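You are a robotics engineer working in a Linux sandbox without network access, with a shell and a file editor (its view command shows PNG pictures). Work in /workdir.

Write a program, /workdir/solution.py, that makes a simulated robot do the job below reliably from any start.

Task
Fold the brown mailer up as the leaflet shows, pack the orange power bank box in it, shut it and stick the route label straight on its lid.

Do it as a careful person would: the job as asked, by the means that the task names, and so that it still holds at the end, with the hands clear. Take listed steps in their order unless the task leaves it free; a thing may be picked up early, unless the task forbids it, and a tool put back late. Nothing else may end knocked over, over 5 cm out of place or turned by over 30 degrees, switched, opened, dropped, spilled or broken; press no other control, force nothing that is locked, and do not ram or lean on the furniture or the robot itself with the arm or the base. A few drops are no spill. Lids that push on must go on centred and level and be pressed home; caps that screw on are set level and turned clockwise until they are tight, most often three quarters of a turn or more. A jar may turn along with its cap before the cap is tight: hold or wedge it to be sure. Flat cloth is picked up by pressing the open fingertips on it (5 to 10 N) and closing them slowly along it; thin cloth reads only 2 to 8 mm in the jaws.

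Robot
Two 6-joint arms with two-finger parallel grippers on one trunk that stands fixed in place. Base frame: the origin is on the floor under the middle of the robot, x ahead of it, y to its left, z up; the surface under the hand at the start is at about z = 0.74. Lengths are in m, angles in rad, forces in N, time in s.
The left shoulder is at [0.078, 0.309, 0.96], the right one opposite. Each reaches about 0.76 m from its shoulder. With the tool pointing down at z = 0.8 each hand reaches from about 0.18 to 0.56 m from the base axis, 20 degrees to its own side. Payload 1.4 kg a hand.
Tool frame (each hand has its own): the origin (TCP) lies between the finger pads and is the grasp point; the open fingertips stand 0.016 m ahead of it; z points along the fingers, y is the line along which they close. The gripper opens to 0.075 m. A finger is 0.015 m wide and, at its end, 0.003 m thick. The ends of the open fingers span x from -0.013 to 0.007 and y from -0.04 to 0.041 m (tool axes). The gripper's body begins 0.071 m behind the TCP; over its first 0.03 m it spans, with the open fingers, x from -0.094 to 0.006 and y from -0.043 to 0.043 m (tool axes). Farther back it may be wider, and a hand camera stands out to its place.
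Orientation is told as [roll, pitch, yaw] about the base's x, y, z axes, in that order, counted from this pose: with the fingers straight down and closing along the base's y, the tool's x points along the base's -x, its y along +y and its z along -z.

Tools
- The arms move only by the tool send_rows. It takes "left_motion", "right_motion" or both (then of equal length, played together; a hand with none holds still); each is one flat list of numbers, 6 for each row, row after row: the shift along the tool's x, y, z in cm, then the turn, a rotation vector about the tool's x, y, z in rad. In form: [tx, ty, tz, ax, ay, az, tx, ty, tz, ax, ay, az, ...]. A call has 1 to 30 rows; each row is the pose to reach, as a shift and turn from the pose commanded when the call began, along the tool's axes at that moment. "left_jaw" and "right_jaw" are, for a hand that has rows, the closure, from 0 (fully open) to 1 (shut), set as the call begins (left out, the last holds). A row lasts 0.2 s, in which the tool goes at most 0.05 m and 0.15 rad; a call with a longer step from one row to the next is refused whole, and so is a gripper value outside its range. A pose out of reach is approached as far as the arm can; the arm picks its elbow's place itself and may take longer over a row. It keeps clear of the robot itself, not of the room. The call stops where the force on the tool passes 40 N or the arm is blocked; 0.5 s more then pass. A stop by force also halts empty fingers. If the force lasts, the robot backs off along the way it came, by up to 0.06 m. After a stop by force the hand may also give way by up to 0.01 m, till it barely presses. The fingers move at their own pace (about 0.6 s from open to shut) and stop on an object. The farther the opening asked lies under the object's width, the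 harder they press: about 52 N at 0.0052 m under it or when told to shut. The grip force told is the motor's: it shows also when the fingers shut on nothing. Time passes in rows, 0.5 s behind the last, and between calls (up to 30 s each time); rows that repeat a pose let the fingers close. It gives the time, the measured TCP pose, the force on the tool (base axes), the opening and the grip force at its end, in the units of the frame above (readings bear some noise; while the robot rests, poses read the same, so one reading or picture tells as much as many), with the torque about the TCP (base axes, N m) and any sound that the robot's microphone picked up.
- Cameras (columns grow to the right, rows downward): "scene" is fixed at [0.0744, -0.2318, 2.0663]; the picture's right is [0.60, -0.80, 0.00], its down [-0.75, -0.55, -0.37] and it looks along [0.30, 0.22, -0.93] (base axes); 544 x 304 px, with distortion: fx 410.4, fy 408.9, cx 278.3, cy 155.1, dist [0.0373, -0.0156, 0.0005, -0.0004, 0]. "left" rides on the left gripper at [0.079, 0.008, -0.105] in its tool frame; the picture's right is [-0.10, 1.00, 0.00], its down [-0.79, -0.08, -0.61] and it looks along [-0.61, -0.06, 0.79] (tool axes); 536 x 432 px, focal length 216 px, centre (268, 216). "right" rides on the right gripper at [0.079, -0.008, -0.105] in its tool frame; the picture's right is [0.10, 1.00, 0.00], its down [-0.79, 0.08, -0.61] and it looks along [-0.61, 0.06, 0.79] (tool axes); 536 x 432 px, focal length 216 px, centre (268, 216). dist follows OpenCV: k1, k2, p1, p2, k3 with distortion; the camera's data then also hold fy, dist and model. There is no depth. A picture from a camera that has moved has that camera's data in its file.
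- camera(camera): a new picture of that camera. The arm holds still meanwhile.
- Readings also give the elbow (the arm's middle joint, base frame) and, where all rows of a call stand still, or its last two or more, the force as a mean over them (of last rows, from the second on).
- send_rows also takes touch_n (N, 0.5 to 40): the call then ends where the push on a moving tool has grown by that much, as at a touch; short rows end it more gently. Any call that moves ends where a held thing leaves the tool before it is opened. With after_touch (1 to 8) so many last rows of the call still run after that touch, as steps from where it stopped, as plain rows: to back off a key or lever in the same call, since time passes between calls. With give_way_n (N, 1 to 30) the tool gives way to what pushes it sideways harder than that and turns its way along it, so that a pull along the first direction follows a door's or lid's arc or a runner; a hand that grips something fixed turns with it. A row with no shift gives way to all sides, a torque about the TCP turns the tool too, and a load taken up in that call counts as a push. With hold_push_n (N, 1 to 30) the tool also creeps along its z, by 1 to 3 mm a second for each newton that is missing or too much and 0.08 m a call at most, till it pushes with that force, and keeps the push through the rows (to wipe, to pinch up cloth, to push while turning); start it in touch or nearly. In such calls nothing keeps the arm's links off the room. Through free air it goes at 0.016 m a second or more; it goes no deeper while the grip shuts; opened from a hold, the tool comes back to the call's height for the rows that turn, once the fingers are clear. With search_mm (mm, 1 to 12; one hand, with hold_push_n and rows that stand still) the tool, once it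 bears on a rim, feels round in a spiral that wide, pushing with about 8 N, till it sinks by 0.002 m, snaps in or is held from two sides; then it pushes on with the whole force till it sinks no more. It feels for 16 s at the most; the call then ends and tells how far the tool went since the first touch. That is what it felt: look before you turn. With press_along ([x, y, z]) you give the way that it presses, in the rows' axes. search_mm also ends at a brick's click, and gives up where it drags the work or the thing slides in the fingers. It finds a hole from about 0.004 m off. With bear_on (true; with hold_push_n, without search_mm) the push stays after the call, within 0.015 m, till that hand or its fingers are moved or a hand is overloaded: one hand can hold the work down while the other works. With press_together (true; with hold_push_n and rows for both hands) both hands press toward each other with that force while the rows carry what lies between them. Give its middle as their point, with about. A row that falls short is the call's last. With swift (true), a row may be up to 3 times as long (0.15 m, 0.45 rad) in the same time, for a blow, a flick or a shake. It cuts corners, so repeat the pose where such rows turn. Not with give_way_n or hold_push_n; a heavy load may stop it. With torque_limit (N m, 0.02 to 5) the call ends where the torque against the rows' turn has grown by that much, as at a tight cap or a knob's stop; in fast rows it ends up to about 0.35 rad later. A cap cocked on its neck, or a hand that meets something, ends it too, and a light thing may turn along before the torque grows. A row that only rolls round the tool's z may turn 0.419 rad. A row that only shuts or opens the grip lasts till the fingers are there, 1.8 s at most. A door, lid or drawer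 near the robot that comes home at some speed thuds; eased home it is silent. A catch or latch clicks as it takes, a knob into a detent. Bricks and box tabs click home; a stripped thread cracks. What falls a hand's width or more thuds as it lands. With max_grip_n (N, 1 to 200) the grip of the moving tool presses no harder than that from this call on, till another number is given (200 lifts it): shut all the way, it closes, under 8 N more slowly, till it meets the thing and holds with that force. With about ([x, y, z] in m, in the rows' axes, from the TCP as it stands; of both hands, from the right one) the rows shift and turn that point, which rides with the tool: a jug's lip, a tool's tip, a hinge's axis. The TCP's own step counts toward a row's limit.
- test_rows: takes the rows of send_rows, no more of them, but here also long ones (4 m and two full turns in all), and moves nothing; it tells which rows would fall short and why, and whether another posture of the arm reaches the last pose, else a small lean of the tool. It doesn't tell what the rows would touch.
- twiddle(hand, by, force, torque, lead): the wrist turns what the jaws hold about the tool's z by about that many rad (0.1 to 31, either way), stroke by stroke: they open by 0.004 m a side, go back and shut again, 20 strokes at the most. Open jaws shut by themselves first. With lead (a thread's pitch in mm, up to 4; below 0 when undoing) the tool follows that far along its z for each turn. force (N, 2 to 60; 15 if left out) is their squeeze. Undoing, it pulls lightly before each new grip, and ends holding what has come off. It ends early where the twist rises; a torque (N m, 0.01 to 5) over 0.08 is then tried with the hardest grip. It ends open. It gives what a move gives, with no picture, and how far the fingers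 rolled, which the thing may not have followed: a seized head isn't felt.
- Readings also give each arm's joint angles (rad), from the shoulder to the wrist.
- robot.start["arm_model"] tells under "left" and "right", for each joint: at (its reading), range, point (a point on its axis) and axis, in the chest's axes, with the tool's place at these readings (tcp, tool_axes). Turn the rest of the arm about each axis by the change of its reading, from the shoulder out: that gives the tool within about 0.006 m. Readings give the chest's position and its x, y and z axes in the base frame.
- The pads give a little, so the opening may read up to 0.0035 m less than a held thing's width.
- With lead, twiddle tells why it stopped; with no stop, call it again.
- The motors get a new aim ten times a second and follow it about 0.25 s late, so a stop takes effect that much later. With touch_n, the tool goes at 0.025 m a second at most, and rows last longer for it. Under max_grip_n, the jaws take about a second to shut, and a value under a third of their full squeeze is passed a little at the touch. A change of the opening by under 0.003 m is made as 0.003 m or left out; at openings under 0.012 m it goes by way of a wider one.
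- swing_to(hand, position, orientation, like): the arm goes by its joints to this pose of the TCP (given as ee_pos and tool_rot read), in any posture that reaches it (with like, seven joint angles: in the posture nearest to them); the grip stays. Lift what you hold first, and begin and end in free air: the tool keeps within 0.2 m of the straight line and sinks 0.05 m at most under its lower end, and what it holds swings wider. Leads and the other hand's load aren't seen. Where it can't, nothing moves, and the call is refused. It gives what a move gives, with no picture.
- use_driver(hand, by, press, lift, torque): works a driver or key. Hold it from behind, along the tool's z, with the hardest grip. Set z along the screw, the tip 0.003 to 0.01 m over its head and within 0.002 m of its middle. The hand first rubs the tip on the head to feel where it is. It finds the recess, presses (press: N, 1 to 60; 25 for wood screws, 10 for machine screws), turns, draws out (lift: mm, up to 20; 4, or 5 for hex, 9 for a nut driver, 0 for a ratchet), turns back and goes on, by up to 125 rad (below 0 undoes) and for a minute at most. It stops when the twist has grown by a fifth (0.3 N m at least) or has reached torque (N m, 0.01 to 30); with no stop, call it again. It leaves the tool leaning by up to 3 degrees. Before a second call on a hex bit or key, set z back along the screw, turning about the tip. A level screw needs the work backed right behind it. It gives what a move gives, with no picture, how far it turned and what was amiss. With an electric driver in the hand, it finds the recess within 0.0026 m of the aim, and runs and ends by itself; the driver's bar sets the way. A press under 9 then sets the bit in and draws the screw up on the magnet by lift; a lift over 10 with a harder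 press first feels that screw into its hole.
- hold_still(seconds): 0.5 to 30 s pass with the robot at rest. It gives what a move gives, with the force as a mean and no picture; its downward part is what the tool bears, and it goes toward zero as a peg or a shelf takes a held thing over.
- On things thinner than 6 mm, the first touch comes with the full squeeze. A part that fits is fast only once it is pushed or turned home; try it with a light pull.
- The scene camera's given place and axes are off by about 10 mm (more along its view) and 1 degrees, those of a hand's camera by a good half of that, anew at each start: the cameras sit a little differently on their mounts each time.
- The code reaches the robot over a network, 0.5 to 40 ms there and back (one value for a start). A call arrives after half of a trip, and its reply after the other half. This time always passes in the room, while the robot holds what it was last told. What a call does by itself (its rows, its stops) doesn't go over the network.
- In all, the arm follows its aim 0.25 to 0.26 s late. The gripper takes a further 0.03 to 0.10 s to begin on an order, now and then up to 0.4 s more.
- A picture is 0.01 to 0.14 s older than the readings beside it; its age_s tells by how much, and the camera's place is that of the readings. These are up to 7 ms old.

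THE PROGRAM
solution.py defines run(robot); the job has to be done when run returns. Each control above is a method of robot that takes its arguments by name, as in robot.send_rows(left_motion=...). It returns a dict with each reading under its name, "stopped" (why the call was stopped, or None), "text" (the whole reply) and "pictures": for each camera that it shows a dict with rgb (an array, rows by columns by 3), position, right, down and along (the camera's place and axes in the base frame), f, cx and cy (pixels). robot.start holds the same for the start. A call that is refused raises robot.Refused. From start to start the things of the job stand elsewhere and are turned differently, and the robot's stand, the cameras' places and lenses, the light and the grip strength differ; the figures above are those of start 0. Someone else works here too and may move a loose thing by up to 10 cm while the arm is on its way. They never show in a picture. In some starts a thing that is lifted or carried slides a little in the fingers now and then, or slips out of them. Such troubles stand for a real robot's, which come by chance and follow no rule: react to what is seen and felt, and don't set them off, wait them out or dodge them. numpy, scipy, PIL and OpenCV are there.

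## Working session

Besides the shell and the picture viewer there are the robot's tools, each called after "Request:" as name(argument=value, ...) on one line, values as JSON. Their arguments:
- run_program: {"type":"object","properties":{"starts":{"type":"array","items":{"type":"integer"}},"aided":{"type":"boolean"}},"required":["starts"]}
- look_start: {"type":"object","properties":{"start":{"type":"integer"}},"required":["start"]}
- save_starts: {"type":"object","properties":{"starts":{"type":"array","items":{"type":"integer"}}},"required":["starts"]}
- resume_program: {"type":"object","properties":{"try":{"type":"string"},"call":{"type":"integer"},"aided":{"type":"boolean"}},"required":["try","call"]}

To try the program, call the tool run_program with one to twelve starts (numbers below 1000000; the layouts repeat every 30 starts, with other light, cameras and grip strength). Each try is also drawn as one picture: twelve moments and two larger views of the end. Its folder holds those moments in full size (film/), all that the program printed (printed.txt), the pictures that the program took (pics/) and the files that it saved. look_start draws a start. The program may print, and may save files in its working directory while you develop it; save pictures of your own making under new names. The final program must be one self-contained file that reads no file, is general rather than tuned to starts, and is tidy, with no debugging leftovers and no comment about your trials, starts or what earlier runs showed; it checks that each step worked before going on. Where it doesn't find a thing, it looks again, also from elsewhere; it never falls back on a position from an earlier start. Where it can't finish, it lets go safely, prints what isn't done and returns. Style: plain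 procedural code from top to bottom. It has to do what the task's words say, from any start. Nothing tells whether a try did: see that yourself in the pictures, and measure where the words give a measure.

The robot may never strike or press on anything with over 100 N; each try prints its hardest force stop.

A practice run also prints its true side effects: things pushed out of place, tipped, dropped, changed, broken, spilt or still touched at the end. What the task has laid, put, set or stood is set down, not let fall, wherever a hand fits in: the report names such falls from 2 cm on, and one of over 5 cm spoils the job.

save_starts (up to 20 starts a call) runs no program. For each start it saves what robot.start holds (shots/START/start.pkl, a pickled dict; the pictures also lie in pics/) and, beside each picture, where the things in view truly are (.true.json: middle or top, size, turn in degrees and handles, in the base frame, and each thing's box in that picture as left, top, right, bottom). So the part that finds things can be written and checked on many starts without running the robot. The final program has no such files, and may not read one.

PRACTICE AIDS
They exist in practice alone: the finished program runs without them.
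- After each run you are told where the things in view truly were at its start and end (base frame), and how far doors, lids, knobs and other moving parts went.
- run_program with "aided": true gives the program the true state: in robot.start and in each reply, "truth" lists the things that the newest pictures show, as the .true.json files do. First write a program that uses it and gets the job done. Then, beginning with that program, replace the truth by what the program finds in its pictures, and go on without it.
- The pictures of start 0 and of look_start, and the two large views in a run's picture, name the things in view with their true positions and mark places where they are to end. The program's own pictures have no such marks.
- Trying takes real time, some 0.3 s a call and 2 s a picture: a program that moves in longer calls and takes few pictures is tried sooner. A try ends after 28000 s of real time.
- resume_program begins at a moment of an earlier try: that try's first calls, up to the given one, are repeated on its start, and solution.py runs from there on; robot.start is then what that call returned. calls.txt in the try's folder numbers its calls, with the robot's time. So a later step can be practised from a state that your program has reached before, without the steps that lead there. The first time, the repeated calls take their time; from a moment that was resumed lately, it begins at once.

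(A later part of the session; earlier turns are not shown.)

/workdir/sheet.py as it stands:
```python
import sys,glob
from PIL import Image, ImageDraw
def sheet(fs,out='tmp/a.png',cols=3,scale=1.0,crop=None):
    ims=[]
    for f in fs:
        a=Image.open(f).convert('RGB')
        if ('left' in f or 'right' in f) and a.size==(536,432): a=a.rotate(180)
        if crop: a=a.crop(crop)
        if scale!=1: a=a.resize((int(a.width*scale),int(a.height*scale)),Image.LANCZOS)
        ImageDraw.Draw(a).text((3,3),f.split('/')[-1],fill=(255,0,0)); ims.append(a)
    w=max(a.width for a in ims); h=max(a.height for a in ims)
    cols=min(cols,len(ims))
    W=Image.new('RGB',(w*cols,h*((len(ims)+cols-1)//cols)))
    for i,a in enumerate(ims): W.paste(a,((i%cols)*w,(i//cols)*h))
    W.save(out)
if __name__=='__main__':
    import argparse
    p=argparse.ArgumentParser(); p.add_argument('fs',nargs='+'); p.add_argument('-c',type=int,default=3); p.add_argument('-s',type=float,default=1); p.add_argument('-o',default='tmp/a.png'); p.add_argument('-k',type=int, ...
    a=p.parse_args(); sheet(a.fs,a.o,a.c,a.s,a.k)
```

View /workdir/tmp/a.png

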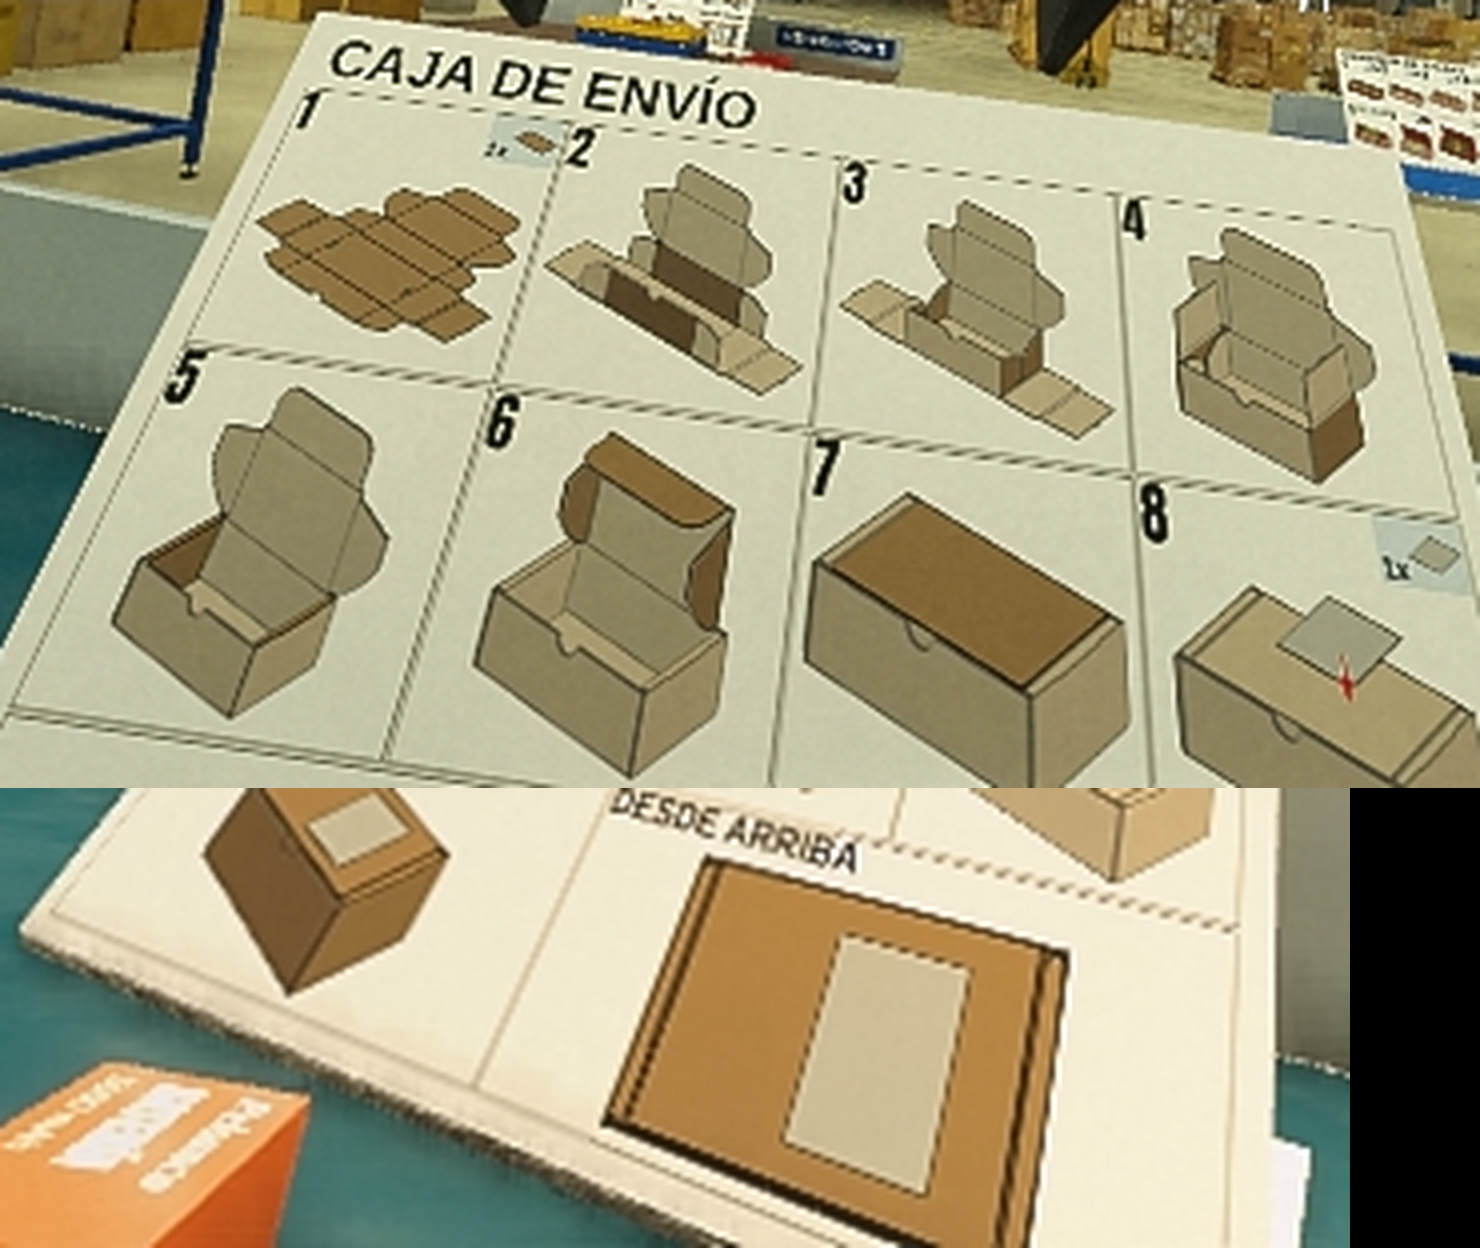

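```bash
cd /workdir; python3 -c "
import pickle,numpy as np,json
from scipy.spatial.transform import Rotation as Rot
np.set_printoptions(precision=3,suppress=True,linewidth=200)
R0=np.diag([-1.,1,-1])
for i in range(1,30,2):
    s=pickle.load(open(f'shots/{i}/start.pkl','rb'))
    out=[]
    for h in ['left','right']:
        R=Rot.from_euler('xyz',s[h+'_tool_rot']).as_matrix()@R0; p=np.array(s[h+'_ee_pos']); c=s['pictures'][h]
        out+=[R.T@(c['position']-p),R.T@c['along'],c['f'],c['rgb'].shape,c.get('dist')]
    print(i,*out,s['pictures']['scene']['f'],s['pictures']['scene']['rgb'].shape, s['chest position'])
from collections import defaultdict
D=defaultdict(list)
for s in range(30):
    T={}
    for c in ['scene','left','right']:
        for t in json.load(open(f'shots/{s}/pics/000_{c}.true.json'))['things']: T[t['name']]=t
    m=T['brown mailer']; ax=np.array(T['brown mailer front wall']['axis']) if 'brown mailer front wall' in T else None
    a=np.radians(m['yaw']); X=np.array([np.cos(a),np.sin(a),0]); Y=np.array([-np.sin(a),np.cos(a),0]); M=np.array([X,Y,[0,0,1]]); o=np.array(m['centre'])
    for n,t in T.items():
        if 'mailer' not in n: 
            if 'feeder' in n and s<3: print(t)
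            continue
        for k in ['centre','top','pivot']:
            if k in t: D[n,k].append(M@(np.array(t[k])-o))
        for h in t.get('handles',[]): D[n,'h'].append(M@(np.array(h)-o))
        if 'shut_open' in t: D[n,'so'].append(np.array(t['shut_open']+[0])/1000)
for k in sorted(D):
    if k[1]!='so': print(k,np.round(np.mean(D[k],0)*1000,1),np.round(np.std(D[k],0)*1000,1))
"; python3 sheet.py shots/{1,2,3,5,7,9}/pics/000_right.png -s 0.7
```

```text
1 [ 0.078  0.007 -0.105] [-0.609 -0.059  0.791] 215.7 (432, 536, 3) None [ 0.078 -0.007 -0.103] [-0.609  0.061  0.791] 215.7 (432, 536, 3) None 298.3 (304, 544, 3) [-0.0002, 0.0, 0.96]
3 [ 0.079  0.007 -0.105] [-0.609 -0.06   0.791] 215.7 (432, 536, 3) None [ 0.08  -0.008 -0.105] [-0.608  0.06   0.791] 215.7 (432, 536, 3) None 369.9 (304, 544, 3) [0.0, -0.0, 0.96]
5 [ 0.079  0.008 -0.106] [-0.609 -0.06   0.791] 215.7 (432, 536, 3) None [ 0.08  -0.009 -0.106] [-0.609  0.059  0.791] 215.7 (432, 536, 3) None 376.1 (304, 544, 3) [0.0, 0.0, 0.9599]
7 [ 0.08   0.008 -0.105] [-0.61  -0.062  0.79 ] 215.7 (432, 536, 3) None [ 0.075 -0.007 -0.101] [-0.61   0.057  0.791] 215.7 (432, 536, 3) None 410.4 (304, 544, 3) [-0.0001, 0.0001, 0.96]
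9 [ 0.08   0.007 -0.105] [-0.611 -0.059  0.789] 215.7 (432, 536, 3) None [ 0.079 -0.007 -0.105] [-0.61  0.06  0.79] 215.7 (432, 536, 3) None 282.0 (304, 544, 3) [0.0001, 0.0001, 0.9599]
11 [ 0.079  0.008 -0.105] [-0.609 -0.061  0.791] 215.7 (432, 536, 3) None [ 0.08  -0.008 -0.105] [-0.61   0.058  0.79 ] 215.7 (432, 536, 3) None 410.4 (304, 544, 3) [0.0001, -0.0001, 0.9599]
13 [ 0.081  0.008 -0.105] [-0.611 -0.06   0.79 ] 215.7 (432, 536, 3) None [ 0.078 -0.008 -0.105] [-0.611  0.059  0.79 ] 215.7 (432, 536, 3) None 357.8 (304, 544, 3) [-0.0, -0.0001, 0.9599]
15 [ 0.079  0.007 -0.105] [-0.611 -0.059  0.79 ] 215.7 (432, 536, 3) None [ 0.08  -0.007 -0.106] [-0.61  0.06  0.79] 215.7 (432, 536, 3) None 331.5 (304, 544, 3) [0.0001, 0.0, 0.96]
17 [ 0.08   0.008 -0.105] [-0.61  -0.058  0.79 ] 215.7 (432, 536, 3) None [ 0.079 -0.008 -0.105] [-0.61  0.06  0.79] 215.7 (432, 536, 3) None 393.9 (304, 544, 3) [-0.0, 0.0, 0.96]
19 [ 0.08   0.007 -0.105] [-0.609 -0.059  0.791] 215.7 (432, 536, 3) None [ 0.079 -0.007 -0.106] [-0.61  0.06  0.79] 215.7 (432, 536, 3) None 302.3 (304, 544, 3) [-0.0, 0.0001, 0.9603]
21 [ 0.077  0.008 -0.103] [-0.61  -0.06   0.791] 215.7 (432, 536, 3) None [ 0.079 -0.009 -0.105] [-0.609  0.06   0.791] 215.7 (432, 536, 3) None 366.7 (304, 544, 3) [-0.0001, -0.0001, 0.96]
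23 [ 0.08   0.009 -0.105] [-0.608 -0.06   0.791] 215.7 (432, 536, 3) None [ 0.078 -0.008 -0.106] [-0.608  0.061  0.791] 215.7 (432, 536, 3) None 363.7 (304, 544, 3) [-0.0001, 0.0001, 0.96]
25 [ 0.08   0.008 -0.105] [-0.608 -0.061  0.791] 215.7 (432, 536, 3) None [ 0.078 -0.008 -0.105] [-0.608  0.06   0.791] 215.7 (432, 536, 3) None 405.8 (304, 544, 3) [-0.0002, -0.0, 0.9601]
27 [ 0.079  0.007 -0.105] [-0.609 -0.06   0.791] 215.7 (432, 536, 3) None [ 0.08  -0.007 -0.105] [-0.61   0.059  0.791] 215.7 (432, 536, 3) None 410.4 (304, 544, 3) [0.0002, 0.0002, 0.9599]
29 [ 0.079  0.007 -0.105] [-0.61  -0.061  0.79 ] 215.7 (432, 536, 3) None [ 0.08  -0.007 -0.105] [-0.61   0.059  0.79 ] 215.7 (432, 536, 3) None 410.4 (304, 544, 3) [-0.0001, -0.0, 0.9599]
{'name': 'label feeder', 'centre': [0.579, -0.266, 0.777], 'size': [0.12, 0.118, 0.075], 'yaw': -67.0, 'tilt': 0, 'foot_top_z': [0.74, 0.815], 'box': [301, 254, 323, 310]}
{'name': 'label feeder', 'centre': [0.586, -0.239, 0.777], 'size': [0.12, 0.118, 0.075], 'yaw': -60.0, 'tilt': 0, 'foot_top_z': [0.74, 0.815], 'box': [300, 250, 332, 311]}
('brown mailer', 'centre') [0. 0. 0.] [0. 0. 0.]
('brown mailer back wall', 'centre') [ 0.1 81.2  0. ] [0.4 0.5 0. ]
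('brown mailer back wall', 'pivot') [ 0.  51.4  0. ] [0.4 0.4 0. ]
('brown mailer front wall', 'centre') [ -0.3 -80.7   0. ] [0.6 0.4 0. ]
('brown mailer front wall', 'pivot') [ -0.2 -51.6   0. ] [0.4 0.4 0. ]
('brown mailer inside', 'top') [-0.1  4.   2. ] [0.4 0.3 0. ]
('brown mailer left back ear', 'centre') [-107.4   79.7    0. ] [0.3 0.6 0. ]
('brown mailer left back ear', 'h') [-124.5   75.8    0. ] [0.6 0.8 0. ]
('brown mailer left back ear', 'pivot') [-84.9  81.8   0. ] [0.5 0.6 0. ]
('brown mailer left front ear', 'centre') [-107.7  -79.4    0. ] [0.6 0.6 0. ]
('brown mailer left front ear', 'h') [-124.6  -75.6    0. ] [0.6 0.6 0. ]
('brown mailer left front ear', 'pivot') [-85.  -81.6   0. ] [0.5 0.5 0. ]
('brown mailer left inner wall', 'centre') [-183.     0.2    0. ] [0.4 1.1 0. ]
('brown mailer left inner wall', 'h') [-204.2    0.1    0. ] [0.4 1.2 0. ]
('brown mailer left inner wall', 'pivot') [-154.1    0.2    0. ] [0.3 1.  0. ]
('brown mailer left lid wing', 'centre') [-98.6 160.6   0. ] [0.8 0.7 0. ]
('brown mailer left lid wing', 'h') [-119.1  170.8    0. ] [0.8 0.8 0. ]
('brown mailer left lid wing', 'pivot') [-76.9 158.8   0. ] [0.8 0.6 0. ]
('brown mailer left outer wall', 'centre') [-118.     0.2    0. ] [0.3 0.8 0. ]
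('brown mailer left outer wall', 'pivot') [-88.4   0.1   0. ] [0.4 0.6 0. ]
('brown mailer left wall top', 'centre') [-150.9    0.1    0. ] [0.3 0.9 0. ]
('brown mailer left wall top', 'pivot') [-147.3    0.1    0. ] [0.3 0.6 0. ]
('brown mailer lid', 'centre') [ -0.1 160.5   0. ] [0.9 0.4 0. ]
('brown mailer lid', 'pivot') [ -0.1 110.5   0. ] [0.6 0.5 0. ]
('brown mailer right back ear', 'centre') [107.3  79.6   0. ] [0.5 0.6 0. ]
('brown mailer right back ear', 'h') [124.3  75.7   0. ] [0.5 0.7 0. ]
('brown mailer right back ear', 'pivot') [84.8 81.7  0. ] [0.6 0.5 0. ]
('brown mailer right front ear', 'centre') [107.1 -79.8   0. ] [0.4 0.5 0. ]
('brown mailer right front ear', 'h') [124.3 -75.9   0. ] [0.6 0.8 0. ]
('brown mailer right front ear', 'pivot') [ 84.8 -81.7   0. ] [0.6 0.5 0. ]
('brown mailer right inner wall', 'centre') [182.9  -0.1   0. ] [0.3 1.  0. ]
('brown mailer right inner wall', 'h') [204.2  -0.1   0. ] [0.3 1.1 0. ]
('brown mailer right inner wall', 'pivot') [154.  -0.   0.] [0.4 0.9 0. ]
('brown mailer right lid wing', 'centre') [ 98.1 160.8   0. ] [0.8 0.5 0. ]
('brown mailer right lid wing', 'h') [119.  170.9   0. ] [0.8 0.6 0. ]
('brown mailer right lid wing', 'pivot') [ 76.7 158.8   0. ] [0.8 0.5 0. ]
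('brown mailer right outer wall', 'centre') [118.   -0.1   0. ] [0.4 0.6 0. ]
('brown mailer right outer wall', 'pivot') [88.1 -0.1  0. ] [0.3 0.5 0. ]
('brown mailer right wall top', 'centre') [150.7   0.    0. ] [0.3 0.7 0. ]
('brown mailer right wall top', 'pivot') [147.2  -0.1   0. ] [0.4 0.6 0. ]
('brown mailer tuck flap', 'centre') [ -0.2 236.3   0. ] [1.3 0.4 0. ]
('brown mailer tuck flap', 'h') [ -0.2 254.3   0. ] [1.3 0.4 0. ]
('brown mailer tuck flap', 'pivot') [ -0.2 210.2   0. ] [1.  0.5 0. ]
```

View /workdir/tmp/a.png

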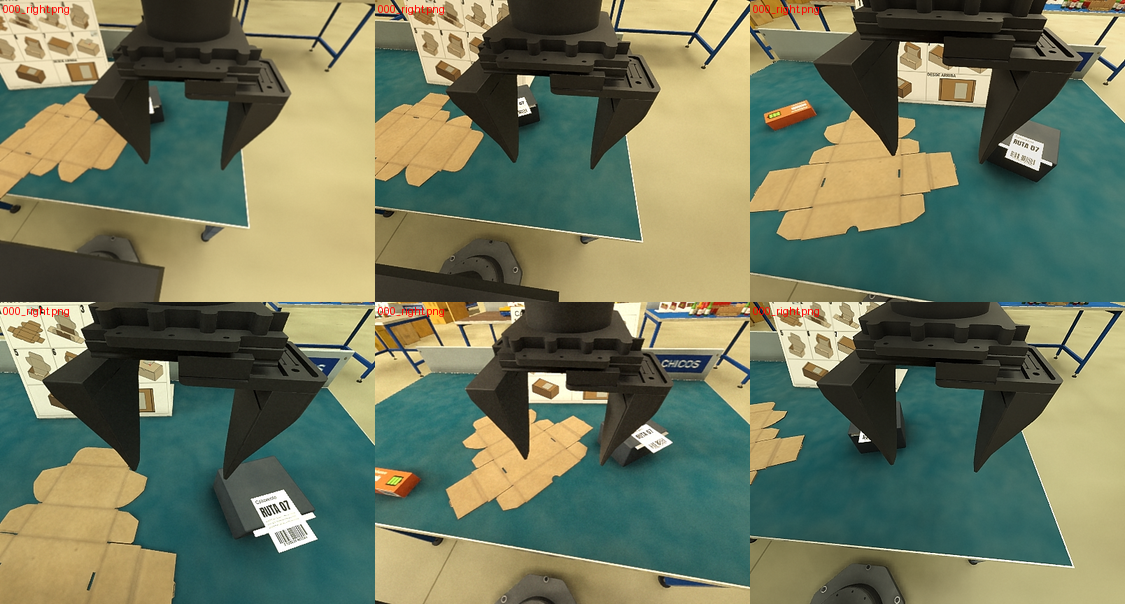

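```bash
cd /workdir
cat > kin.py <<'EOF'
import numpy as np
from scipy.spatial.transform import Rotation as Rot
np.set_printoptions(precision=4,suppress=True,linewidth=200)
R0=np.diag([-1.,1,-1])
JI=[0,1,3,4,5,6]
def rotv(v): return Rot.from_rotvec(v).as_matrix()
def logR(R): return Rot.from_matrix(R).as_rotvec()
def pose(p,R):
    T=np.eye(4); T[:3,:3]=R; T[:3,3]=p; return T
def inv(T): return pose(-T[:3,:3].T@T[:3,3],T[:3,:3].T)
def rpy(r): return Rot.from_euler('xyz',r).as_matrix()@R0
def to_rpy(R): return Rot.from_matrix(R@R0).as_euler('xyz')
def read_pose(r,h): return pose(r[h+'_ee_pos'],rpy(r[h+'_tool_rot']))
def read_q(r,h): return np.array(r[h+'_joint angles'])[JI]
def axrot(a,t):
    K=np.array([[0,-a[2],a[1]],[a[2],0,-a[0]],[-a[1],a[0],0]])
    return np.eye(3)+np.sin(t)*K+(1-np.cos(t))*K@K
class Arm:
    def __init__(s,start,h):
        m=start['arm_model'][h]; c=np.array(start['chest position'])
        s.at=np.array(m['at'])[JI]; s.rng=np.array(m['range'])[JI]
        s.pt=np.array(m['point'])[JI]+np.round(c,3); s.ax=np.array(m['axis'])[JI]; s.ax/=np.linalg.norm(s.ax,axis=1)[:,None]
        A=np.array(m['tool_axes']).T; u,_,vt=np.linalg.svd(A)
        s.T=pose(np.array(m['tcp'])+np.round(c,3),u@vt)
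    def fk(s,q,jac=False):
        R=np.eye(3); p=np.zeros(3); P=[];A=[]
        for i in range(6):
            P.append(R@s.pt[i]+p); A.append(R@s.ax[i])
            Ri=axrot(s.ax[i],q[i]-s.at[i]); p=p+R@(s.pt[i]-Ri@s.pt[i]); R=R@Ri
        T=pose(p,R)@s.T
        if not jac: return T
        P=np.array(P);A=np.array(A)
        return T,np.vstack([np.cross(A,T[:3,3]-P).T,A.T]),P
    def ik(s,T,q,n=40):
        q=np.array(q,float)
        for _ in range(n):
            F,J,_p=s.fk(q,True); e=np.r_[T[:3,3]-F[:3,3],logR(T[:3,:3]@F[:3,:3].T)]
            if np.abs(e).max()<1e-6: break
            d=np.linalg.solve(J.T@J+1e-5*np.eye(6),J.T@e); d*=min(1,0.3/np.abs(d).max())
            q=np.clip(q+d,s.rng[:,0],s.rng[:,1])
        return q,np.linalg.norm(e[:3])+0.2*np.linalg.norm(e[3:])
EOF
cat > solution.py <<'EOF'
import sys,pickle,time; sys.path.insert(0,'/workdir')
from kin import *
def run(robot):
    s=robot.start; rng=np.random.default_rng(0)
    arm={h:Arm(s,h) for h in ['left','right']}
    log=[('start',s)]
    cmd={}
    for h,y in [('left',0.3),('right',-0.3)]:
        r=robot.swing_to(hand=h,position=[0.35,y,0.95],orientation=[0,0,0]); cmd[h]=pose([0.35,y,0.95],R0)
    q={h:arm[h].ik(cmd[h],read_q(r,h))[0] for h in arm}; q0=dict(q)
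    def go(qn,n=3):
        kw={}
        for h in arm:
            rows=[]
            for k in range(1,n+1):
                D=inv(cmd[h])@arm[h].fk(q[h]+(qn[h]-q[h])*k/n); rows+=list(D[:3,3]*100)+list(logR(D[:3,:3]))
            kw[h+'_motion']=[float(x) for x in rows]; cmd[h]=arm[h].fk(qn[h]); q[h]=qn[h]
        t=time.time(); r=robot.send_rows(**kw); log.append((dict(q),r,time.time()-t)); return r
    for d in [1]*12+[-1]*24+[1]*12:
        go({h:q[h]+d*np.array([.006,.006,-.006,.012,.012,.012]) for h in arm},1)
    for i in range(30):
        go({h:q0[h]+rng.uniform(-1,1,6)*[.2,.1,.15,.3,.3,.5] for h in arm},12)
        if i%5==0: log.append((dict(q),robot.hold_still(seconds=2),0))
    pickle.dump(log,open('log.pkl','wb'))
EOF
```

```text
(no output)
```

Request:
run_program(starts=[0], aided=true)

```text
start 0: the program ran to its end; ended at 142 s after 86 calls; force stops 0; side effects: none; picture: runs/005_start0/film.png
truly, at the start (base frame, m): brown mailer middle [0.409, -0.014, 0.741], turned -97.0 degrees; orange power bank box middle [0.632, 0.143, 0.755], turned -160.0 degrees; brown mailer inside top [0.413, -0.014, 0.743], turned -97.0 degrees; route label middle [0.513, -0.342, 0.815], turned -119.0 degrees; brown mailer right front ear middle [0.316, -0.11, 0.741], turned to -0.0 degrees (shut 90.0, open 0.0); brown mailer right wall top middle [0.39, -0.163, 0.741], turned to -0.0 degrees (shut 90.0, open 0.0); brown mailer right outer wall middle [0.394, -0.131, 0.741], turned to -0.0 degrees (shut 90.0, open 0.0); brown mailer right inner wall middle [0.385, -0.195, 0.741], turned to -0.0 degrees (shut 90.0, open 0.0); brown mailer front wall middle [0.329, -0.003, 0.741], turned to 0.0 degrees (shut 90.0, open 0.0);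 brown mailer right back ear middle [0.474, -0.13, 0.741], turned to 0.0 degrees (shut 90.0, open 0.0); brown mailer back wall middle [0.49, -0.024, 0.741], turned to -0.0 degrees (shut 90.0, open 0.0); brown mailer left front ear middle [0.344, 0.103, 0.741], turned to -0.0 degrees (shut 90.0, open 0.0); brown mailer right lid wing middle [0.556, -0.132, 0.741], turned to 0.0 degrees (shut 90.0, open 0.0); brown mailer left outer wall middle [0.425, 0.103, 0.741], turned to -0.0 degrees (shut 90.0, open 0.0); brown mailer lid middle [0.568, -0.034, 0.741], turned to -0.0 degrees (shut 90.0, open 0.0); brown mailer left back ear middle [0.502, 0.083, 0.741], turned to 0.0 degrees (shut 90.0, open 0.0)
truly, at the end (base frame, m): brown mailer middle [0.409, -0.014, 0.741], turned -97.0 degrees; orange power bank box middle [0.632, 0.143, 0.755], turned -160.0 degrees; brown mailer inside top [0.413, -0.014, 0.743], turned -97.0 degrees; route label middle [0.513, -0.342, 0.815], turned -119.0 degrees; brown mailer left inner wall middle [0.433, 0.168, 0.741], turned to -0.0 degrees (shut 90.0, open 0.0); brown mailer left wall top middle [0.429, 0.136, 0.741], turned to -0.0 degrees (shut 90.0, open 0.0); brown mailer left front ear middle [0.344, 0.103, 0.741], turned to -0.0 degrees (shut 90.0, open 0.0); brown mailer left outer wall middle [0.425, 0.103, 0.741], turned to -0.0 degrees (shut 90.0, open 0.0); brown mailer right inner wall middle [0.385, -0.195, 0.741], turned to -0.0 degrees (shut 90.0, open 0.0); brown mailer right wall top middle [0.39, -0.163, 0.741], turned to -0.0 degrees (shut 90.0, open 0.0); brown mailer right front ear middle [0.316, -0.11, 0.741], turned to -0.0 degrees (shut 90.0, open 0.0); brown mailer left back ear middle [0.502, 0.083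, 0.741], turned to 0.0 degrees (shut 90.0, open 0.0); brown mailer right outer wall middle [0.394, -0.131, 0.741], turned to -0.0 degrees (shut 90.0, open 0.0); label feeder middle [0.554, -0.364, 0.777], turned -119.0 degrees; brown mailer right back ear middle [0.474, -0.13, 0.741], turned to 0.0 degrees (shut 90.0, open 0.0); brown mailer front wall middle [0.329, -0.003, 0.741], turned to 0.0 degrees (shut 90.0, open 0.0)
truly, parts that move: brown mailer right front ear turns from 90 (shut) to 0 (open) degrees: -0 at the start, -0 to -0 on the way, -0 at the end; brown mailer right wall top turns from 90 (shut) to 0 (open) degrees: -0 at the start, -0 to -0 on the way, -0 at the end; brown mailer right outer wall turns from 90 (shut) to 0 (open) degrees: -0 at the start, -0 to -0 on the way, -0 at the end; brown mailer right inner wall turns from 90 (shut) to 0 (open) degrees: -0 at the start, -0 to -0 on the way, -0 at the end; brown mailer front wall turns from 90 (shut) to 0 (open) degrees: 0 at the start, 0 to 0 on the way, 0 at the end; brown mailer right back ear turns from 90 (shut) to 0 (open) degrees: 0 at the start, 0 to 0 on the way, 0 at the end; brown mailer back wall turns from 90 (shut) to 0 (open) degrees: -0 at the start, -0 to -0 on the way, -0 at the end; brown mailer left front ear turns from 90 (shut) to 0 (open) degrees: -0 at the start, -0 to -0 on the way, -0 at the end
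```

```bash
cd /workdir; python3 -c "import matplotlib" ; cat > an1.py <<'EOF'
import pickle
from kin import *
log=pickle.load(open('runs/005_start0/log.pkl','rb'))
s=log[0][1]; arm={h:Arm(s,h) for h in ['left','right']}
np.set_printoptions(precision=1,suppress=True,linewidth=200)
h='right'; qp=None
for i,(q,r,t) in enumerate(log[1:]):
    qm=read_q(r,h); T=read_pose(r,h); q2,_=arm[h].ik(T,qm)
    if i<48 and i%2: qp=q[h]; continue
    if i>66: break
    print(i,'%.2f'%t,'err mrad',(qm-q[h])*1e3,'ik-rd',(q2-qm)*1e3,'dq',None if qp is None else np.sign(q[h]-qp).astype(int),'F',r[h+'_contact_force']); qp=q[h]
EOF
python3 an1.py
```

```text
0 0.64 err mrad [ -7.8 -18.3 -11.9  11.8 -13.9   5.2] ik-rd [-0.7 -1.6  1.8 -0.7 -0.   1.3] dq None F [-1.7, -0.5, 1.7]
2 0.65 err mrad [-10.8 -23.3   0.1  -8.2 -18.9 -12.8] ik-rd [ 0.  -0.3  0.8 -1.7 -0.2 -1.9] dq [ 1  1 -1  1  1  1] F [-1.3, -0.7, 1.9]
4 0.63 err mrad [-12.8 -23.3  12.1 -25.2 -21.9 -19.8] ik-rd [-0.7 -0.1  1.  -1.  -1.  -0.6] dq [ 1  1 -1  1  1  1] F [-4.6, -1.5, -0.9]
6 0.59 err mrad [-10.8 -21.3  24.1 -21.2 -19.9 -15.8] ik-rd [ 1.2  0.6 -2.2  0.8  1.5  1.2] dq [ 1  1 -1  1  1  1] F [-7.2, -1.6, -3.9]
8 0.69 err mrad [ -9.8 -19.3  23.1 -21.2 -18.9 -16.8] ik-rd [-0.3  0.2  0.1  1.7  0.9 -0.2] dq [ 1  1 -1  1  1  1] F [-7.1, -1.9, -3.3]
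10 0.65 err mrad [ -6.8 -19.3  25.1 -24.2 -16.9 -14.8] ik-rd [ 0.6 -1.  -0.3  0.9  0.6 -1.2] dq [ 1  1 -1  1  1  1] F [-7.3, -0.7, -4.0]
12 0.81 err mrad [ -6.8 -14.3  16.1 -10.2  -7.9  -4.8] ik-rd [ 0.5  1.5 -0.  -0.6 -0.7 -1.3] dq [-1 -1  1 -1 -1 -1] F [-5.3, -0.6, -2.6]
14 0.60 err mrad [ 2.2 -2.3  4.1 11.8 12.1 12.2] ik-rd [-0.9  1.2 -1.8  1.6  1.   1.3] dq [-1 -1  1 -1 -1 -1] F [-1.3, 0.0, -0.3]
16 0.60 err mrad [ 9.2  9.7 -7.9 20.8 21.1 14.2] ik-rd [ 0.5 -1.   0.1 -1.  -0.7 -1.3] dq [-1 -1  1 -1 -1 -1] F [4.1, 1.3, 1.3]
18 0.65 err mrad [ 15.2  19.7 -15.9  19.8  22.1  17.2] ik-rd [-0.8  0.4 -1.   0.7  0.7  0.3] dq [-1 -1  1 -1 -1 -1] F [6.1, 1.2, 2.9]
20 0.66 err mrad [ 12.2  31.7 -17.9  19.8  21.1  20.2] ik-rd [-0.8 -1.6  2.2 -0.9  0.1 -0.8] dq [-1 -1  1 -1 -1 -1] F [8.1, 1.5, 1.7]
22 0.59 err mrad [ 11.2  31.7 -17.9  20.8  19.1  16.2] ik-rd [-1.1 -0.4  0.2 -0.4  0.6 -0.1] dq [-1 -1  1 -1 -1 -1] F [7.8, 1.1, 1.6]
24 0.84 err mrad [  9.2  31.7 -16.9  18.8  17.1  15.2] ik-rd [-0.1  0.2 -1.2  0.5 -0.2 -0.1] dq [-1 -1  1 -1 -1 -1] F [7.9, 1.2, 2.4]
26 0.83 err mrad [ 11.2  27.7 -14.9  18.8  22.1  15.2] ik-rd [ 0.5  0.6 -0.7  0.8 -0.2  0.5] dq [-1 -1  1 -1 -1 -1] F [7.5, 1.1, 2.1]
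28 0.60 err mrad [ 11.2  25.7 -11.9  17.8  21.1  20.2] ik-rd [ 0.7 -0.6  0.   0.6  0.7 -1.3] dq [-1 -1  1 -1 -1 -1] F [6.7, 0.5, 1.8]
30 0.64 err mrad [  7.2  29.7 -16.9  22.8  19.1  16.2] ik-rd [ 0.7 -0.8 -0.1 -0.4  0.4  0.7] dq [-1 -1  1 -1 -1 -1] F [6.3, 1.1, 2.1]
32 0.60 err mrad [  9.2  27.7 -16.9  21.8  22.1  17.2] ik-rd [-0.6 -1.1  0.2 -0.1 -0.4  0.4] dq [-1 -1  1 -1 -1 -1] F [7.3, 1.4, 1.6]
34 0.57 err mrad [ 14.2  25.7 -14.9  19.8  24.1  20.2] ik-rd [-0.6  1.  -0.3  1.   0.2  1.4] dq [-1 -1  1 -1 -1 -1] F [7.1, 1.6, 1.7]
36 0.62 err mrad [ 7.2 19.7 -7.9  7.8 10.1  5.2] ik-rd [-0.6 -0.4  0.3  0.1  0.5 -1.5] dq [ 1  1 -1  1  1  1] F [5.6, 0.2, 1.2]
38 0.62 err mrad [  0.2   7.7   4.1 -14.2 -10.9  -8.8] ik-rd [-1.2  2.3 -1.3  0.9 -1.7 -1.1] dq [ 1  1 -1  1  1  1] F [0.2, -0.5, -2.4]
40 0.68 err mrad [ -6.8  -2.3  16.1 -19.2 -15.9 -13.8] ik-rd [-0.7 -1.3  1.3 -1.1 -0.5 -0.7] dq [ 1  1 -1  1  1  1] F [-3.7, 0.0, -3.4]
42 0.56 err mrad [ -7.8 -14.3  23.1 -20.2 -18.9 -12.8] ik-rd [ 0.3 -0.4  2.1 -1.5  0.3 -1.7] dq [ 1  1 -1  1  1  1] F [-6.8, -0.9, -3.9]
44 0.58 err mrad [-11.8 -21.3  23.1 -22.2 -23.9 -17.8] ik-rd [-1.1  0.2  1.  -0.6  0.8 -0.1] dq [ 1  1 -1  1  1  1] F [-6.9, -1.9, -2.3]
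46 0.58 err mrad [ -9.8 -15.3  19.1 -19.2 -19.9 -18.8] ik-rd [-0.1  1.7 -1.4  0.2 -0.1 -3. ] dq [ 1  1 -1  1  1  1] F [-6.9, -0.7, -3.3]
48 2.11 err mrad [ -9.5 -20.2   9.  -25.3 -22.4  21.4] ik-rd [-0.3 -0.4 -0.6 -1.3  0.7 -1.1] dq [ 1  1  1  1  1 -1] F [-4.3, -1.2, -0.5]
49 0.00 err mrad [ -9.5 -20.2   9.  -24.3 -18.4  12.4] ik-rd [ 1.  -0.1 -0.9  0.8 -0.8  0.1] dq [0 0 0 0 0 0] F [-3.7, -0.8, 0.3]
50 2.31 err mrad [  8.3  29.2  23.6  26.2  19.8 -27. ] ik-rd [ 1.1  0.6 -0.9  0.3  0.4  0.8] dq [-1 -1 -1 -1 -1  1] F [0.5, 0.0, -3.1]
51 2.69 err mrad [-10.2  28.9 -11.5 -25.1  17.9  18.9] ik-rd [-1.  -0.4 -0.2 -0.5 -0.9  1. ] dq [ 1 -1  1  1 -1 -1] F [7.0, -0.2, 1.7]
52 3.01 err mrad [  7.5  27.1 -15.4 -19.4  18.8 -13. ] ik-rd [-0.1  0.7 -0.6 -0.2  0.5 -1.6] dq [-1 -1  1  1 -1  1] F [7.6, 0.3, 1.5]
53 2.91 err mrad [  9.7  25.7 -17.   21.   16.7  20.2] ik-rd [-1.5 -0.4  2.  -1.2 -0.6  0.4] dq [-1 -1  1 -1  1 -1] F [6.9, -0.1, 1.9]
54 2.65 err mrad [  8.4 -22.7  16.5  20.5 -16.3 -20. ] ik-rd [ 0.4  0.7 -0.3  0.6 -1.  -1.1] dq [-1  1 -1 -1  1  1] F [-5.8, 0.8, -0.2]
55 0.00 err mrad [  8.4 -22.7  16.5  20.5 -16.3 -12. ] ik-rd [-0.6 -0.7  1.6 -2.  -0.5 -0.4] dq [0 0 0 0 0 0] F [-5.8, 1.5, -1.0]
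56 2.78 err mrad [ -6.4  23.7  -8.2 -26.7  17.5  14.4] ik-rd [ 0.9 -1.1 -1.7  1.4  1.1  0.8] dq [ 1 -1  1  1 -1 -1] F [7.3, -0.4, 0.8]
57 2.68 err mrad [ -2.8 -23.9  27.7 -26.4 -23.6 -19. ] ik-rd [-0.3 -0.6 -0.7  0.5  0.3 -1.1] dq [-1  1 -1  1  1  1] F [-7.7, -2.8, -2.6]
58 2.41 err mrad [  8.4 -14.  -10.8  16.4  20.5   7.2] ik-rd [ 0.6 -1.2  1.3 -1.6  0.7  0.4] dq [-1 -1  1 -1 -1 -1] F [0.0, 0.9, 1.8]
59 2.66 err mrad [  7.   30.2 -17.7  28.1 -24.7  30.5] ik-rd [ 0.   1.  -2.4  0.4  0.5  0.1] dq [-1 -1  1 -1  1 -1] F [7.7, 2.0, 0.8]
60 2.56 err mrad [ -5.1  31.5  19.7 -20.2  21.5 -18.9] ik-rd [ 0.8  0.9 -0.6  0.7  0.7  1.6] dq [ 1 -1 -1  1 -1  1] F [0.2, -1.2, -4.8]
61 0.00 err mrad [ -3.1  31.5  17.7 -16.2  21.5  -8.9] ik-rd [-1.2  1.5 -1.9 -0.1 -0.2 -0.7] dq [0 0 0 0 0 0] F [0.1, -1.4, -4.8]
62 2.41 err mrad [ -8.4  -0.2 -19.7 -19.6 -21.8  19.7] ik-rd [-0.7  0.3 -0.3  0.5 -0.6 -1.9] dq [ 1  1  1  1  1 -1] F [2.6, -0.9, 2.0]
63 2.41 err mrad [  6.2  -3.3  24.5 -19.8  21.8 -26.5] ik-rd [-1.  -0.6  2.5 -2.   0.6 -1. ] dq [-1 -1 -1  1 -1  1] F [-4.6, 2.0, -3.7]
64 2.51 err mrad [-11.3 -24.6 -13.6  25.4  12.2 -16.9] ik-rd [-0.4  0.4 -0.9 -0.2  0.9 -2. ] dq [ 1  1  1 -1 -1  1] F [0.3, -1.3, 3.5]
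65 2.51 err mrad [ -8.8  12.2  13.7 -29.3 -25.3  16.9] ik-rd [ 0.5 -1.3  0.  -0.5  0.5 -0.5] dq [ 1 -1 -1  1  1 -1] F [0.7, -1.1, -2.0]
66 2.46 err mrad [ 9.  -9.3 22.6 18.8 22.7 18.2] ik-rd [-0.1 -1.2  1.2  0.7  0.8 -0.3] dq [-1  1 -1 -1 -1 -1] F [-4.3, 1.7, -1.9]Traceback (most recent call last):
  File "<string>", line 1, in <module>
    import matplotlib
ModuleNotFoundError: No module named 'matplotlib'
```

```bash
cd /workdir
cat > dev0.py <<'EOF'
import pickle,time
from kin import *
FR=np.array([9,24,18,21,20,17])*1e-3
BIAS=np.array([0,4,4,0,0,0])*1e-3
HS=['left','right']
class Ctl:
    def __init__(s,robot,start=None):
        s.rb=robot; st=start or robot.start; s.r=robot.start; s.log=[('start',st)]
        s.arm={h:Arm(st,h) for h in HS}
        s.q={h:s.meas(h) for h in HS}; s.off={h:np.zeros(6) for h in HS}
        s.cmd={h:s.arm[h].fk(s.q[h]) for h in HS}; s.n=0
    def meas(s,h): return s.arm[h].ik(read_pose(s.r,h),read_q(s.r,h))[0]
    def swing(s,h,T):
        s.r=s.rb.swing_to(hand=h,position=[float(x) for x in T[:3,3]],orientation=[float(x) for x in to_rpy(T[:3,:3])]); s.n+=1
        s.cmd[h]=T; s.q[h]=s.meas(h); s.off[h]=s.arm[h].ik(T,s.q[h])[0]-s.q[h]
    def send(s,paths,jaw={},**kw):
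        n=max(len(p) for p in paths.values())
        for k0 in range(0,n,30):
            a=dict(kw)
            for h,p in paths.items():
                p=list(p)+[p[-1]]*(n-len(p)); rows=[]
                for q in p[k0:k0+30]:
                    dq=q-s.q[h]; s.off[h]=np.where(np.abs(dq)>3e-4,np.sign(dq)*FR-BIAS,s.off[h]); s.q[h]=q
                    T=s.arm[h].fk(q+s.off[h]); D=inv(s.cmd[h])@T; rows+=list(D[:3,3]*100)+list(logR(D[:3,:3]))
                a[h+'_motion']=[float(x) for x in rows]; s.cmd[h]=T
                if h in jaw: a[h+'_jaw']=jaw[h]
            s.r=s.rb.send_rows(**a); s.n+=1
            s.log.append(('move',s.n,dict(s.q),dict(s.off),s.r))
            if s.r['stopped']: print('STOPPED',s.n,s.r['stopped'])
    def line(s,h,Ts,v=0.02,w=0.07):
        q=s.q[h]; T0=s.arm[h].fk(q); out=[]
        for T in Ts:
            d=T[:3,3]-T0[:3,3]; rv=logR(T[:3,:3]@T0[:3,:3].T); n=max(1,int(np.ceil(max(np.linalg.norm(d)/v,np.linalg.norm(rv)/w))))
            for k in range(1,n+1):
                q,e=s.arm[h].ik(pose(T0[:3,3]+d*k/n,rotv(rv*k/n)@T0[:3,:3]),q); out.append(q)
                if e>1e-3: raise ValueError(f'unreachable {h} {T[:3,3]} {q} {e}')
            T0=T
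        return out
    def go(s,jaw={},v=0.02,w=0.05,**Ts):
        s.send({h:s.line(h,T if isinstance(T,list) else [T],v,w) for h,T in Ts.items()},jaw)
    def jgo(s,jaw={},**qs):
        n=max(int(np.ceil(np.abs((q-s.q[h])*[1,1,1,.6,.6,.4]).sum()/0.07)) for h,q in qs.items()); n=max(n,1)
        s.send({h:[s.q[h]+(q-s.q[h])*k/n for k in range(1,n+1)] for h,q in qs.items()},jaw)
    def jaw(s,**j): s.send({h:[s.q[h]] for h in j},j)
    def pic(s,c):
        r=s.rb.camera(camera=c); s.n+=1; s.log.append(('pic',s.n,c,r,s.r,dict(s.off))); return r
    def save(s): pickle.dump(s.log,open('log.pkl','wb'))
def P(p,r=(0,0,0)): return pose(np.array(p,float),rpy(r))
EOF
cat > solution.py <<'EOF'
import sys; sys.path.insert(0,'/workdir')
from dev0 import *
def run(robot):
    c=Ctl(robot); rng=np.random.default_rng(1)
    park={'left':P([0.25,0.45,0.98]),'right':P([0.25,-0.45,0.98])}
    for h in HS: c.swing(h,park[h])
    c.pic('scene')
    m=np.array([t for t in robot.start['truth'] if t['name']=='brown mailer'][0]['centre'])
    for h,sg in [('right',-1),('left',1)]:
        k=0
        while k<22:
            r=[rng.uniform(-.5,.5)-sg*0.2,rng.uniform(-.7,.1),rng.uniform(-1.2,1.2)-sg*.5]
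            R=rpy(r); d=rng.uniform(0.08,0.25)
            tgt=m+[rng.uniform(-.03,.12),rng.uniform(-.08,.08),0]
            p=tgt-R@(np.array([0.079,0,-0.105])+np.array([-0.2,0,0.98])*(d+0.105))
            if p[2]<0.81: continue
            q,e=c.arm[h].ik(pose(p,R),c.q[h])
            if e>1e-4 or (q-c.arm[h].rng[:,0]).min()<.1 or (c.arm[h].rng[:,1]-q).min()<.1 or q[2]<0.6: continue
            if min(c.arm[h].fk(c.q[h]+(q-c.q[h])*t)[2,3] for t in np.linspace(0,1,8))<0.805: continue
            c.jgo(**{h:q}); robot.hold_still(seconds=0.5); c.n+=1; c.pic(h); k+=1
        c.jgo(**{h:c.arm[h].ik(park[h],c.q[h])[0]})
    c.save()
EOF
```

```text
(no output)
```

Request:
run_program(starts=[17,22], aided=true)

```text
start 17: the program ran to its end; ended at 342 s after 156 calls; force stops 0; side effects: none; picture: runs/006_start17/film.png
truly, at the start (base frame, m): brown mailer middle [0.425, -0.052, 0.741], turned -90.0 degrees; orange power bank box middle [0.545, 0.309, 0.755], turned -81.0 degrees; brown mailer inside top [0.429, -0.052, 0.743], turned -90.0 degrees; route label middle [0.71, -0.286, 0.815], turned -124.0 degrees; brown mailer right inner wall middle [0.424, -0.235, 0.741], turned to -0.0 degrees (shut 90.0, open 0.0); brown mailer right wall top middle [0.424, -0.203, 0.741], turned to -0.0 degrees (shut 90.0, open 0.0); brown mailer left inner wall middle [0.425, 0.131, 0.741], turned to -0.0 degrees (shut 90.0, open 0.0); brown mailer right front ear middle [0.345, -0.159, 0.741], turned to -0.0 degrees (shut 90.0, open 0.0); brown mailer right outer wall middle [0.424, -0.17, 0.741], turned to -0.0 degrees (shut 90.0, open 0.0); brown mailer left wall top middle [0.425, 0.099, 0.741], turned to -0.0 degrees (shut 90.0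, open 0.0)
truly, at the end (base frame, m): brown mailer middle [0.425, -0.052, 0.741], turned -90.0 degrees; orange power bank box middle [0.545, 0.309, 0.755], turned -81.0 degrees; brown mailer inside top [0.429, -0.052, 0.743], turned -90.0 degrees; route label middle [0.71, -0.286, 0.815], turned -124.0 degrees; brown mailer right inner wall middle [0.424, -0.235, 0.741], turned to -0.0 degrees (shut 90.0, open 0.0); brown mailer right wall top middle [0.424, -0.203, 0.741], turned to -0.0 degrees (shut 90.0, open 0.0); brown mailer right front ear middle [0.345, -0.159, 0.741], turned to -0.0 degrees (shut 90.0, open 0.0); brown mailer right outer wall middle [0.424, -0.17, 0.741], turned to -0.0 degrees (shut 90.0, open 0.0); brown mailer left inner wall middle [0.425, 0.131, 0.741], turned to -0.0 degrees (shut 90.0, open 0.0)
truly, parts that move: brown mailer right inner wall turns from 90 (shut) to 0 (open) degrees: -0 at the start, -0 to -0 on the way, -0 at the end; brown mailer right wall top turns from 90 (shut) to 0 (open) degrees: -0 at the start, -0 to -0 on the way, -0 at the end; brown mailer left inner wall turns from 90 (shut) to 0 (open) degrees: -0 at the start, -0 to -0 on the way, -0 at the end; brown mailer right front ear turns from 90 (shut) to 0 (open) degrees: -0 at the start, -0 to -0 on the way, -0 at the end; brown mailer right outer wall turns from 90 (shut) to 0 (open) degrees: -0 at the start, -0 to -0 on the way, -0 at the end; brown mailer left wall top turns from 90 (shut) to 0 (open) degrees: -0 at the start, -0 to -0 on the way, -0 at the end; brown mailer right back ear turns from 90 (shut) to 0 (open) degrees: 0 at the start, 0 to 0 on the way, 0 at the end; brown mailer right lid wing turns from 90 (shut) to 0 (open) degrees: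 0 at the start, 0 to 0 on the way, 0 at the end

start 22: the program ran to its end; ended at 381 s after 164 calls; force stops 0; side effects: none; picture: runs/006_start22/film.png
truly, at the start (base frame, m): brown mailer middle [0.358, -0.009, 0.741], turned -56.0 degrees; orange power bank box middle [0.404, 0.321, 0.755], turned 10.0 degrees; brown mailer inside top [0.361, -0.006, 0.743], turned -56.0 degrees; route label middle [0.483, -0.341, 0.815], turned -88.0 degrees; brown mailer left wall top middle [0.274, 0.117, 0.741], turned to -0.0 degrees (shut 90.0, open 0.0); brown mailer left outer wall middle [0.293, 0.09, 0.741], turned to -0.0 degrees (shut 90.0, open 0.0); brown mailer left back ear middle [0.365, 0.125, 0.741], turned to 0.0 degrees (shut 90.0, open 0.0); brown mailer left inner wall middle [0.257, 0.144, 0.741], turned to -0.0 degrees (shut 90.0, open 0.0); brown mailer left front ear middle [0.232, 0.037, 0.741], turned to -0.0 degrees (shut 90.0, open 0.0); brown mailer left lid wing middle [0.437, 0.162, 0.741], turned to 0.0 degrees (shut 90.0, open 0.0); brown mailer back wall middle [0.426, 0.036, 0.741], turned to -0.0 degrees (shut 90.0, open 0.0); brown mailer front wall middle [0.291, -0.053, 0.741], turned to 0.0 degrees (shut 90.0, open 0.0); brown mailer lid middle [0.492, 0.08, 0.741], turned to -0.0 degrees (shut 90.0, open 0.0); brown mailer tuck flap middle [0.555, 0.122, 0.741], turned to -0.0 degrees (shut 90.0, open 0.0); brown mailer right back ear middle [0.484, -0.054, 0.741], turned to 0.0 degrees (shut 90.0, open 0.0); brown mailer right outer wall middle [0.423, -0.107, 0.741], turned to -0.0 degrees (shut 90.0, open 0.0)
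truly, at the end (base frame, m): brown mailer middle [0.358, -0.009, 0.741], turned -56.0 degrees; orange power bank box middle [0.404, 0.321, 0.755], turned 10.0 degrees; brown mailer inside top [0.361, -0.006, 0.743], turned -56.0 degrees; route label middle [0.483, -0.341, 0.815], turned -88.0 degrees; label feeder middle [0.529, -0.34, 0.777], turned -88.0 degrees; brown mailer left inner wall middle [0.257, 0.144, 0.741], turned to -0.0 degrees (shut 90.0, open 0.0); brown mailer left wall top middle [0.274, 0.117, 0.741], turned to -0.0 degrees (shut 90.0, open 0.0); brown mailer right front ear middle [0.351, -0.142, 0.741], turned to -0.0 degrees (shut 90.0, open 0.0); brown mailer left lid wing middle [0.437, 0.162, 0.741], turned to 0.0 degrees (shut 90.0, open 0.0); brown mailer left back ear middle [0.365, 0.125, 0.741], turned to 0.0 degrees (shut 90.0, open 0.0); brown mailer left outer wall middle [0.293, 0.09, 0.741], turned to -0.0 degrees (shut 90.0, open 0.0); brown mailer right inner wall middle [0.459, -0.161, 0.741], turned to -0.0 degrees (shut 90.0, open 0.0); brown mailer right wall top middle [0.442, -0.134, 0.741], turned to -0.0 degrees (shut 90.0, open 0.0)
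truly, parts that move: brown mailer left wall top turns from 90 (shut) to 0 (open) degrees: -0 at the start, -0 to -0 on the way, -0 at the end; brown mailer left outer wall turns from 90 (shut) to 0 (open) degrees: -0 at the start, -0 to -0 on the way, -0 at the end; brown mailer left back ear turns from 90 (shut) to 0 (open) degrees: 0 at the start, 0 to 0 on the way, 0 at the end; brown mailer left inner wall turns from 90 (shut) to 0 (open) degrees: -0 at the start, -0 to -0 on the way, -0 at the end; brown mailer left front ear turns from 90 (shut) to 0 (open) degrees: -0 at the start, -0 to -0 on the way, -0 at the end; brown mailer left lid wing turns from 90 (shut) to 0 (open) degrees: 0 at the start, 0 to 0 on the way, 0 at the end; brown mailer back wall turns from 90 (shut) to 0 (open) degrees: -0 at the start, -0 to -0 on the way, -0 at the end; brown mailer front wall turns from 90 (shut) to 0 (open) degrees: 0 at the start, 0 to 0 on the way, 0 at the end
```

```bash
cd /workdir; ls runs; for d in runs/00[67]*; do stat -c '%y' $d/solution.py $d/log.pkl; done; python3 sheet.py $(ls runs/*start17/pics/*right.png | head -13 | tail -12) -c 4 -s 0.7
```

```text
003_start0
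004_start5
005_start0
006_start17
006_start22
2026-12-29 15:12:43.167811871 +0000
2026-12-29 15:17:28.289048271 +0000
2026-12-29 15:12:42.179538850 +0000
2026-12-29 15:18:03.049049541 +0000
```

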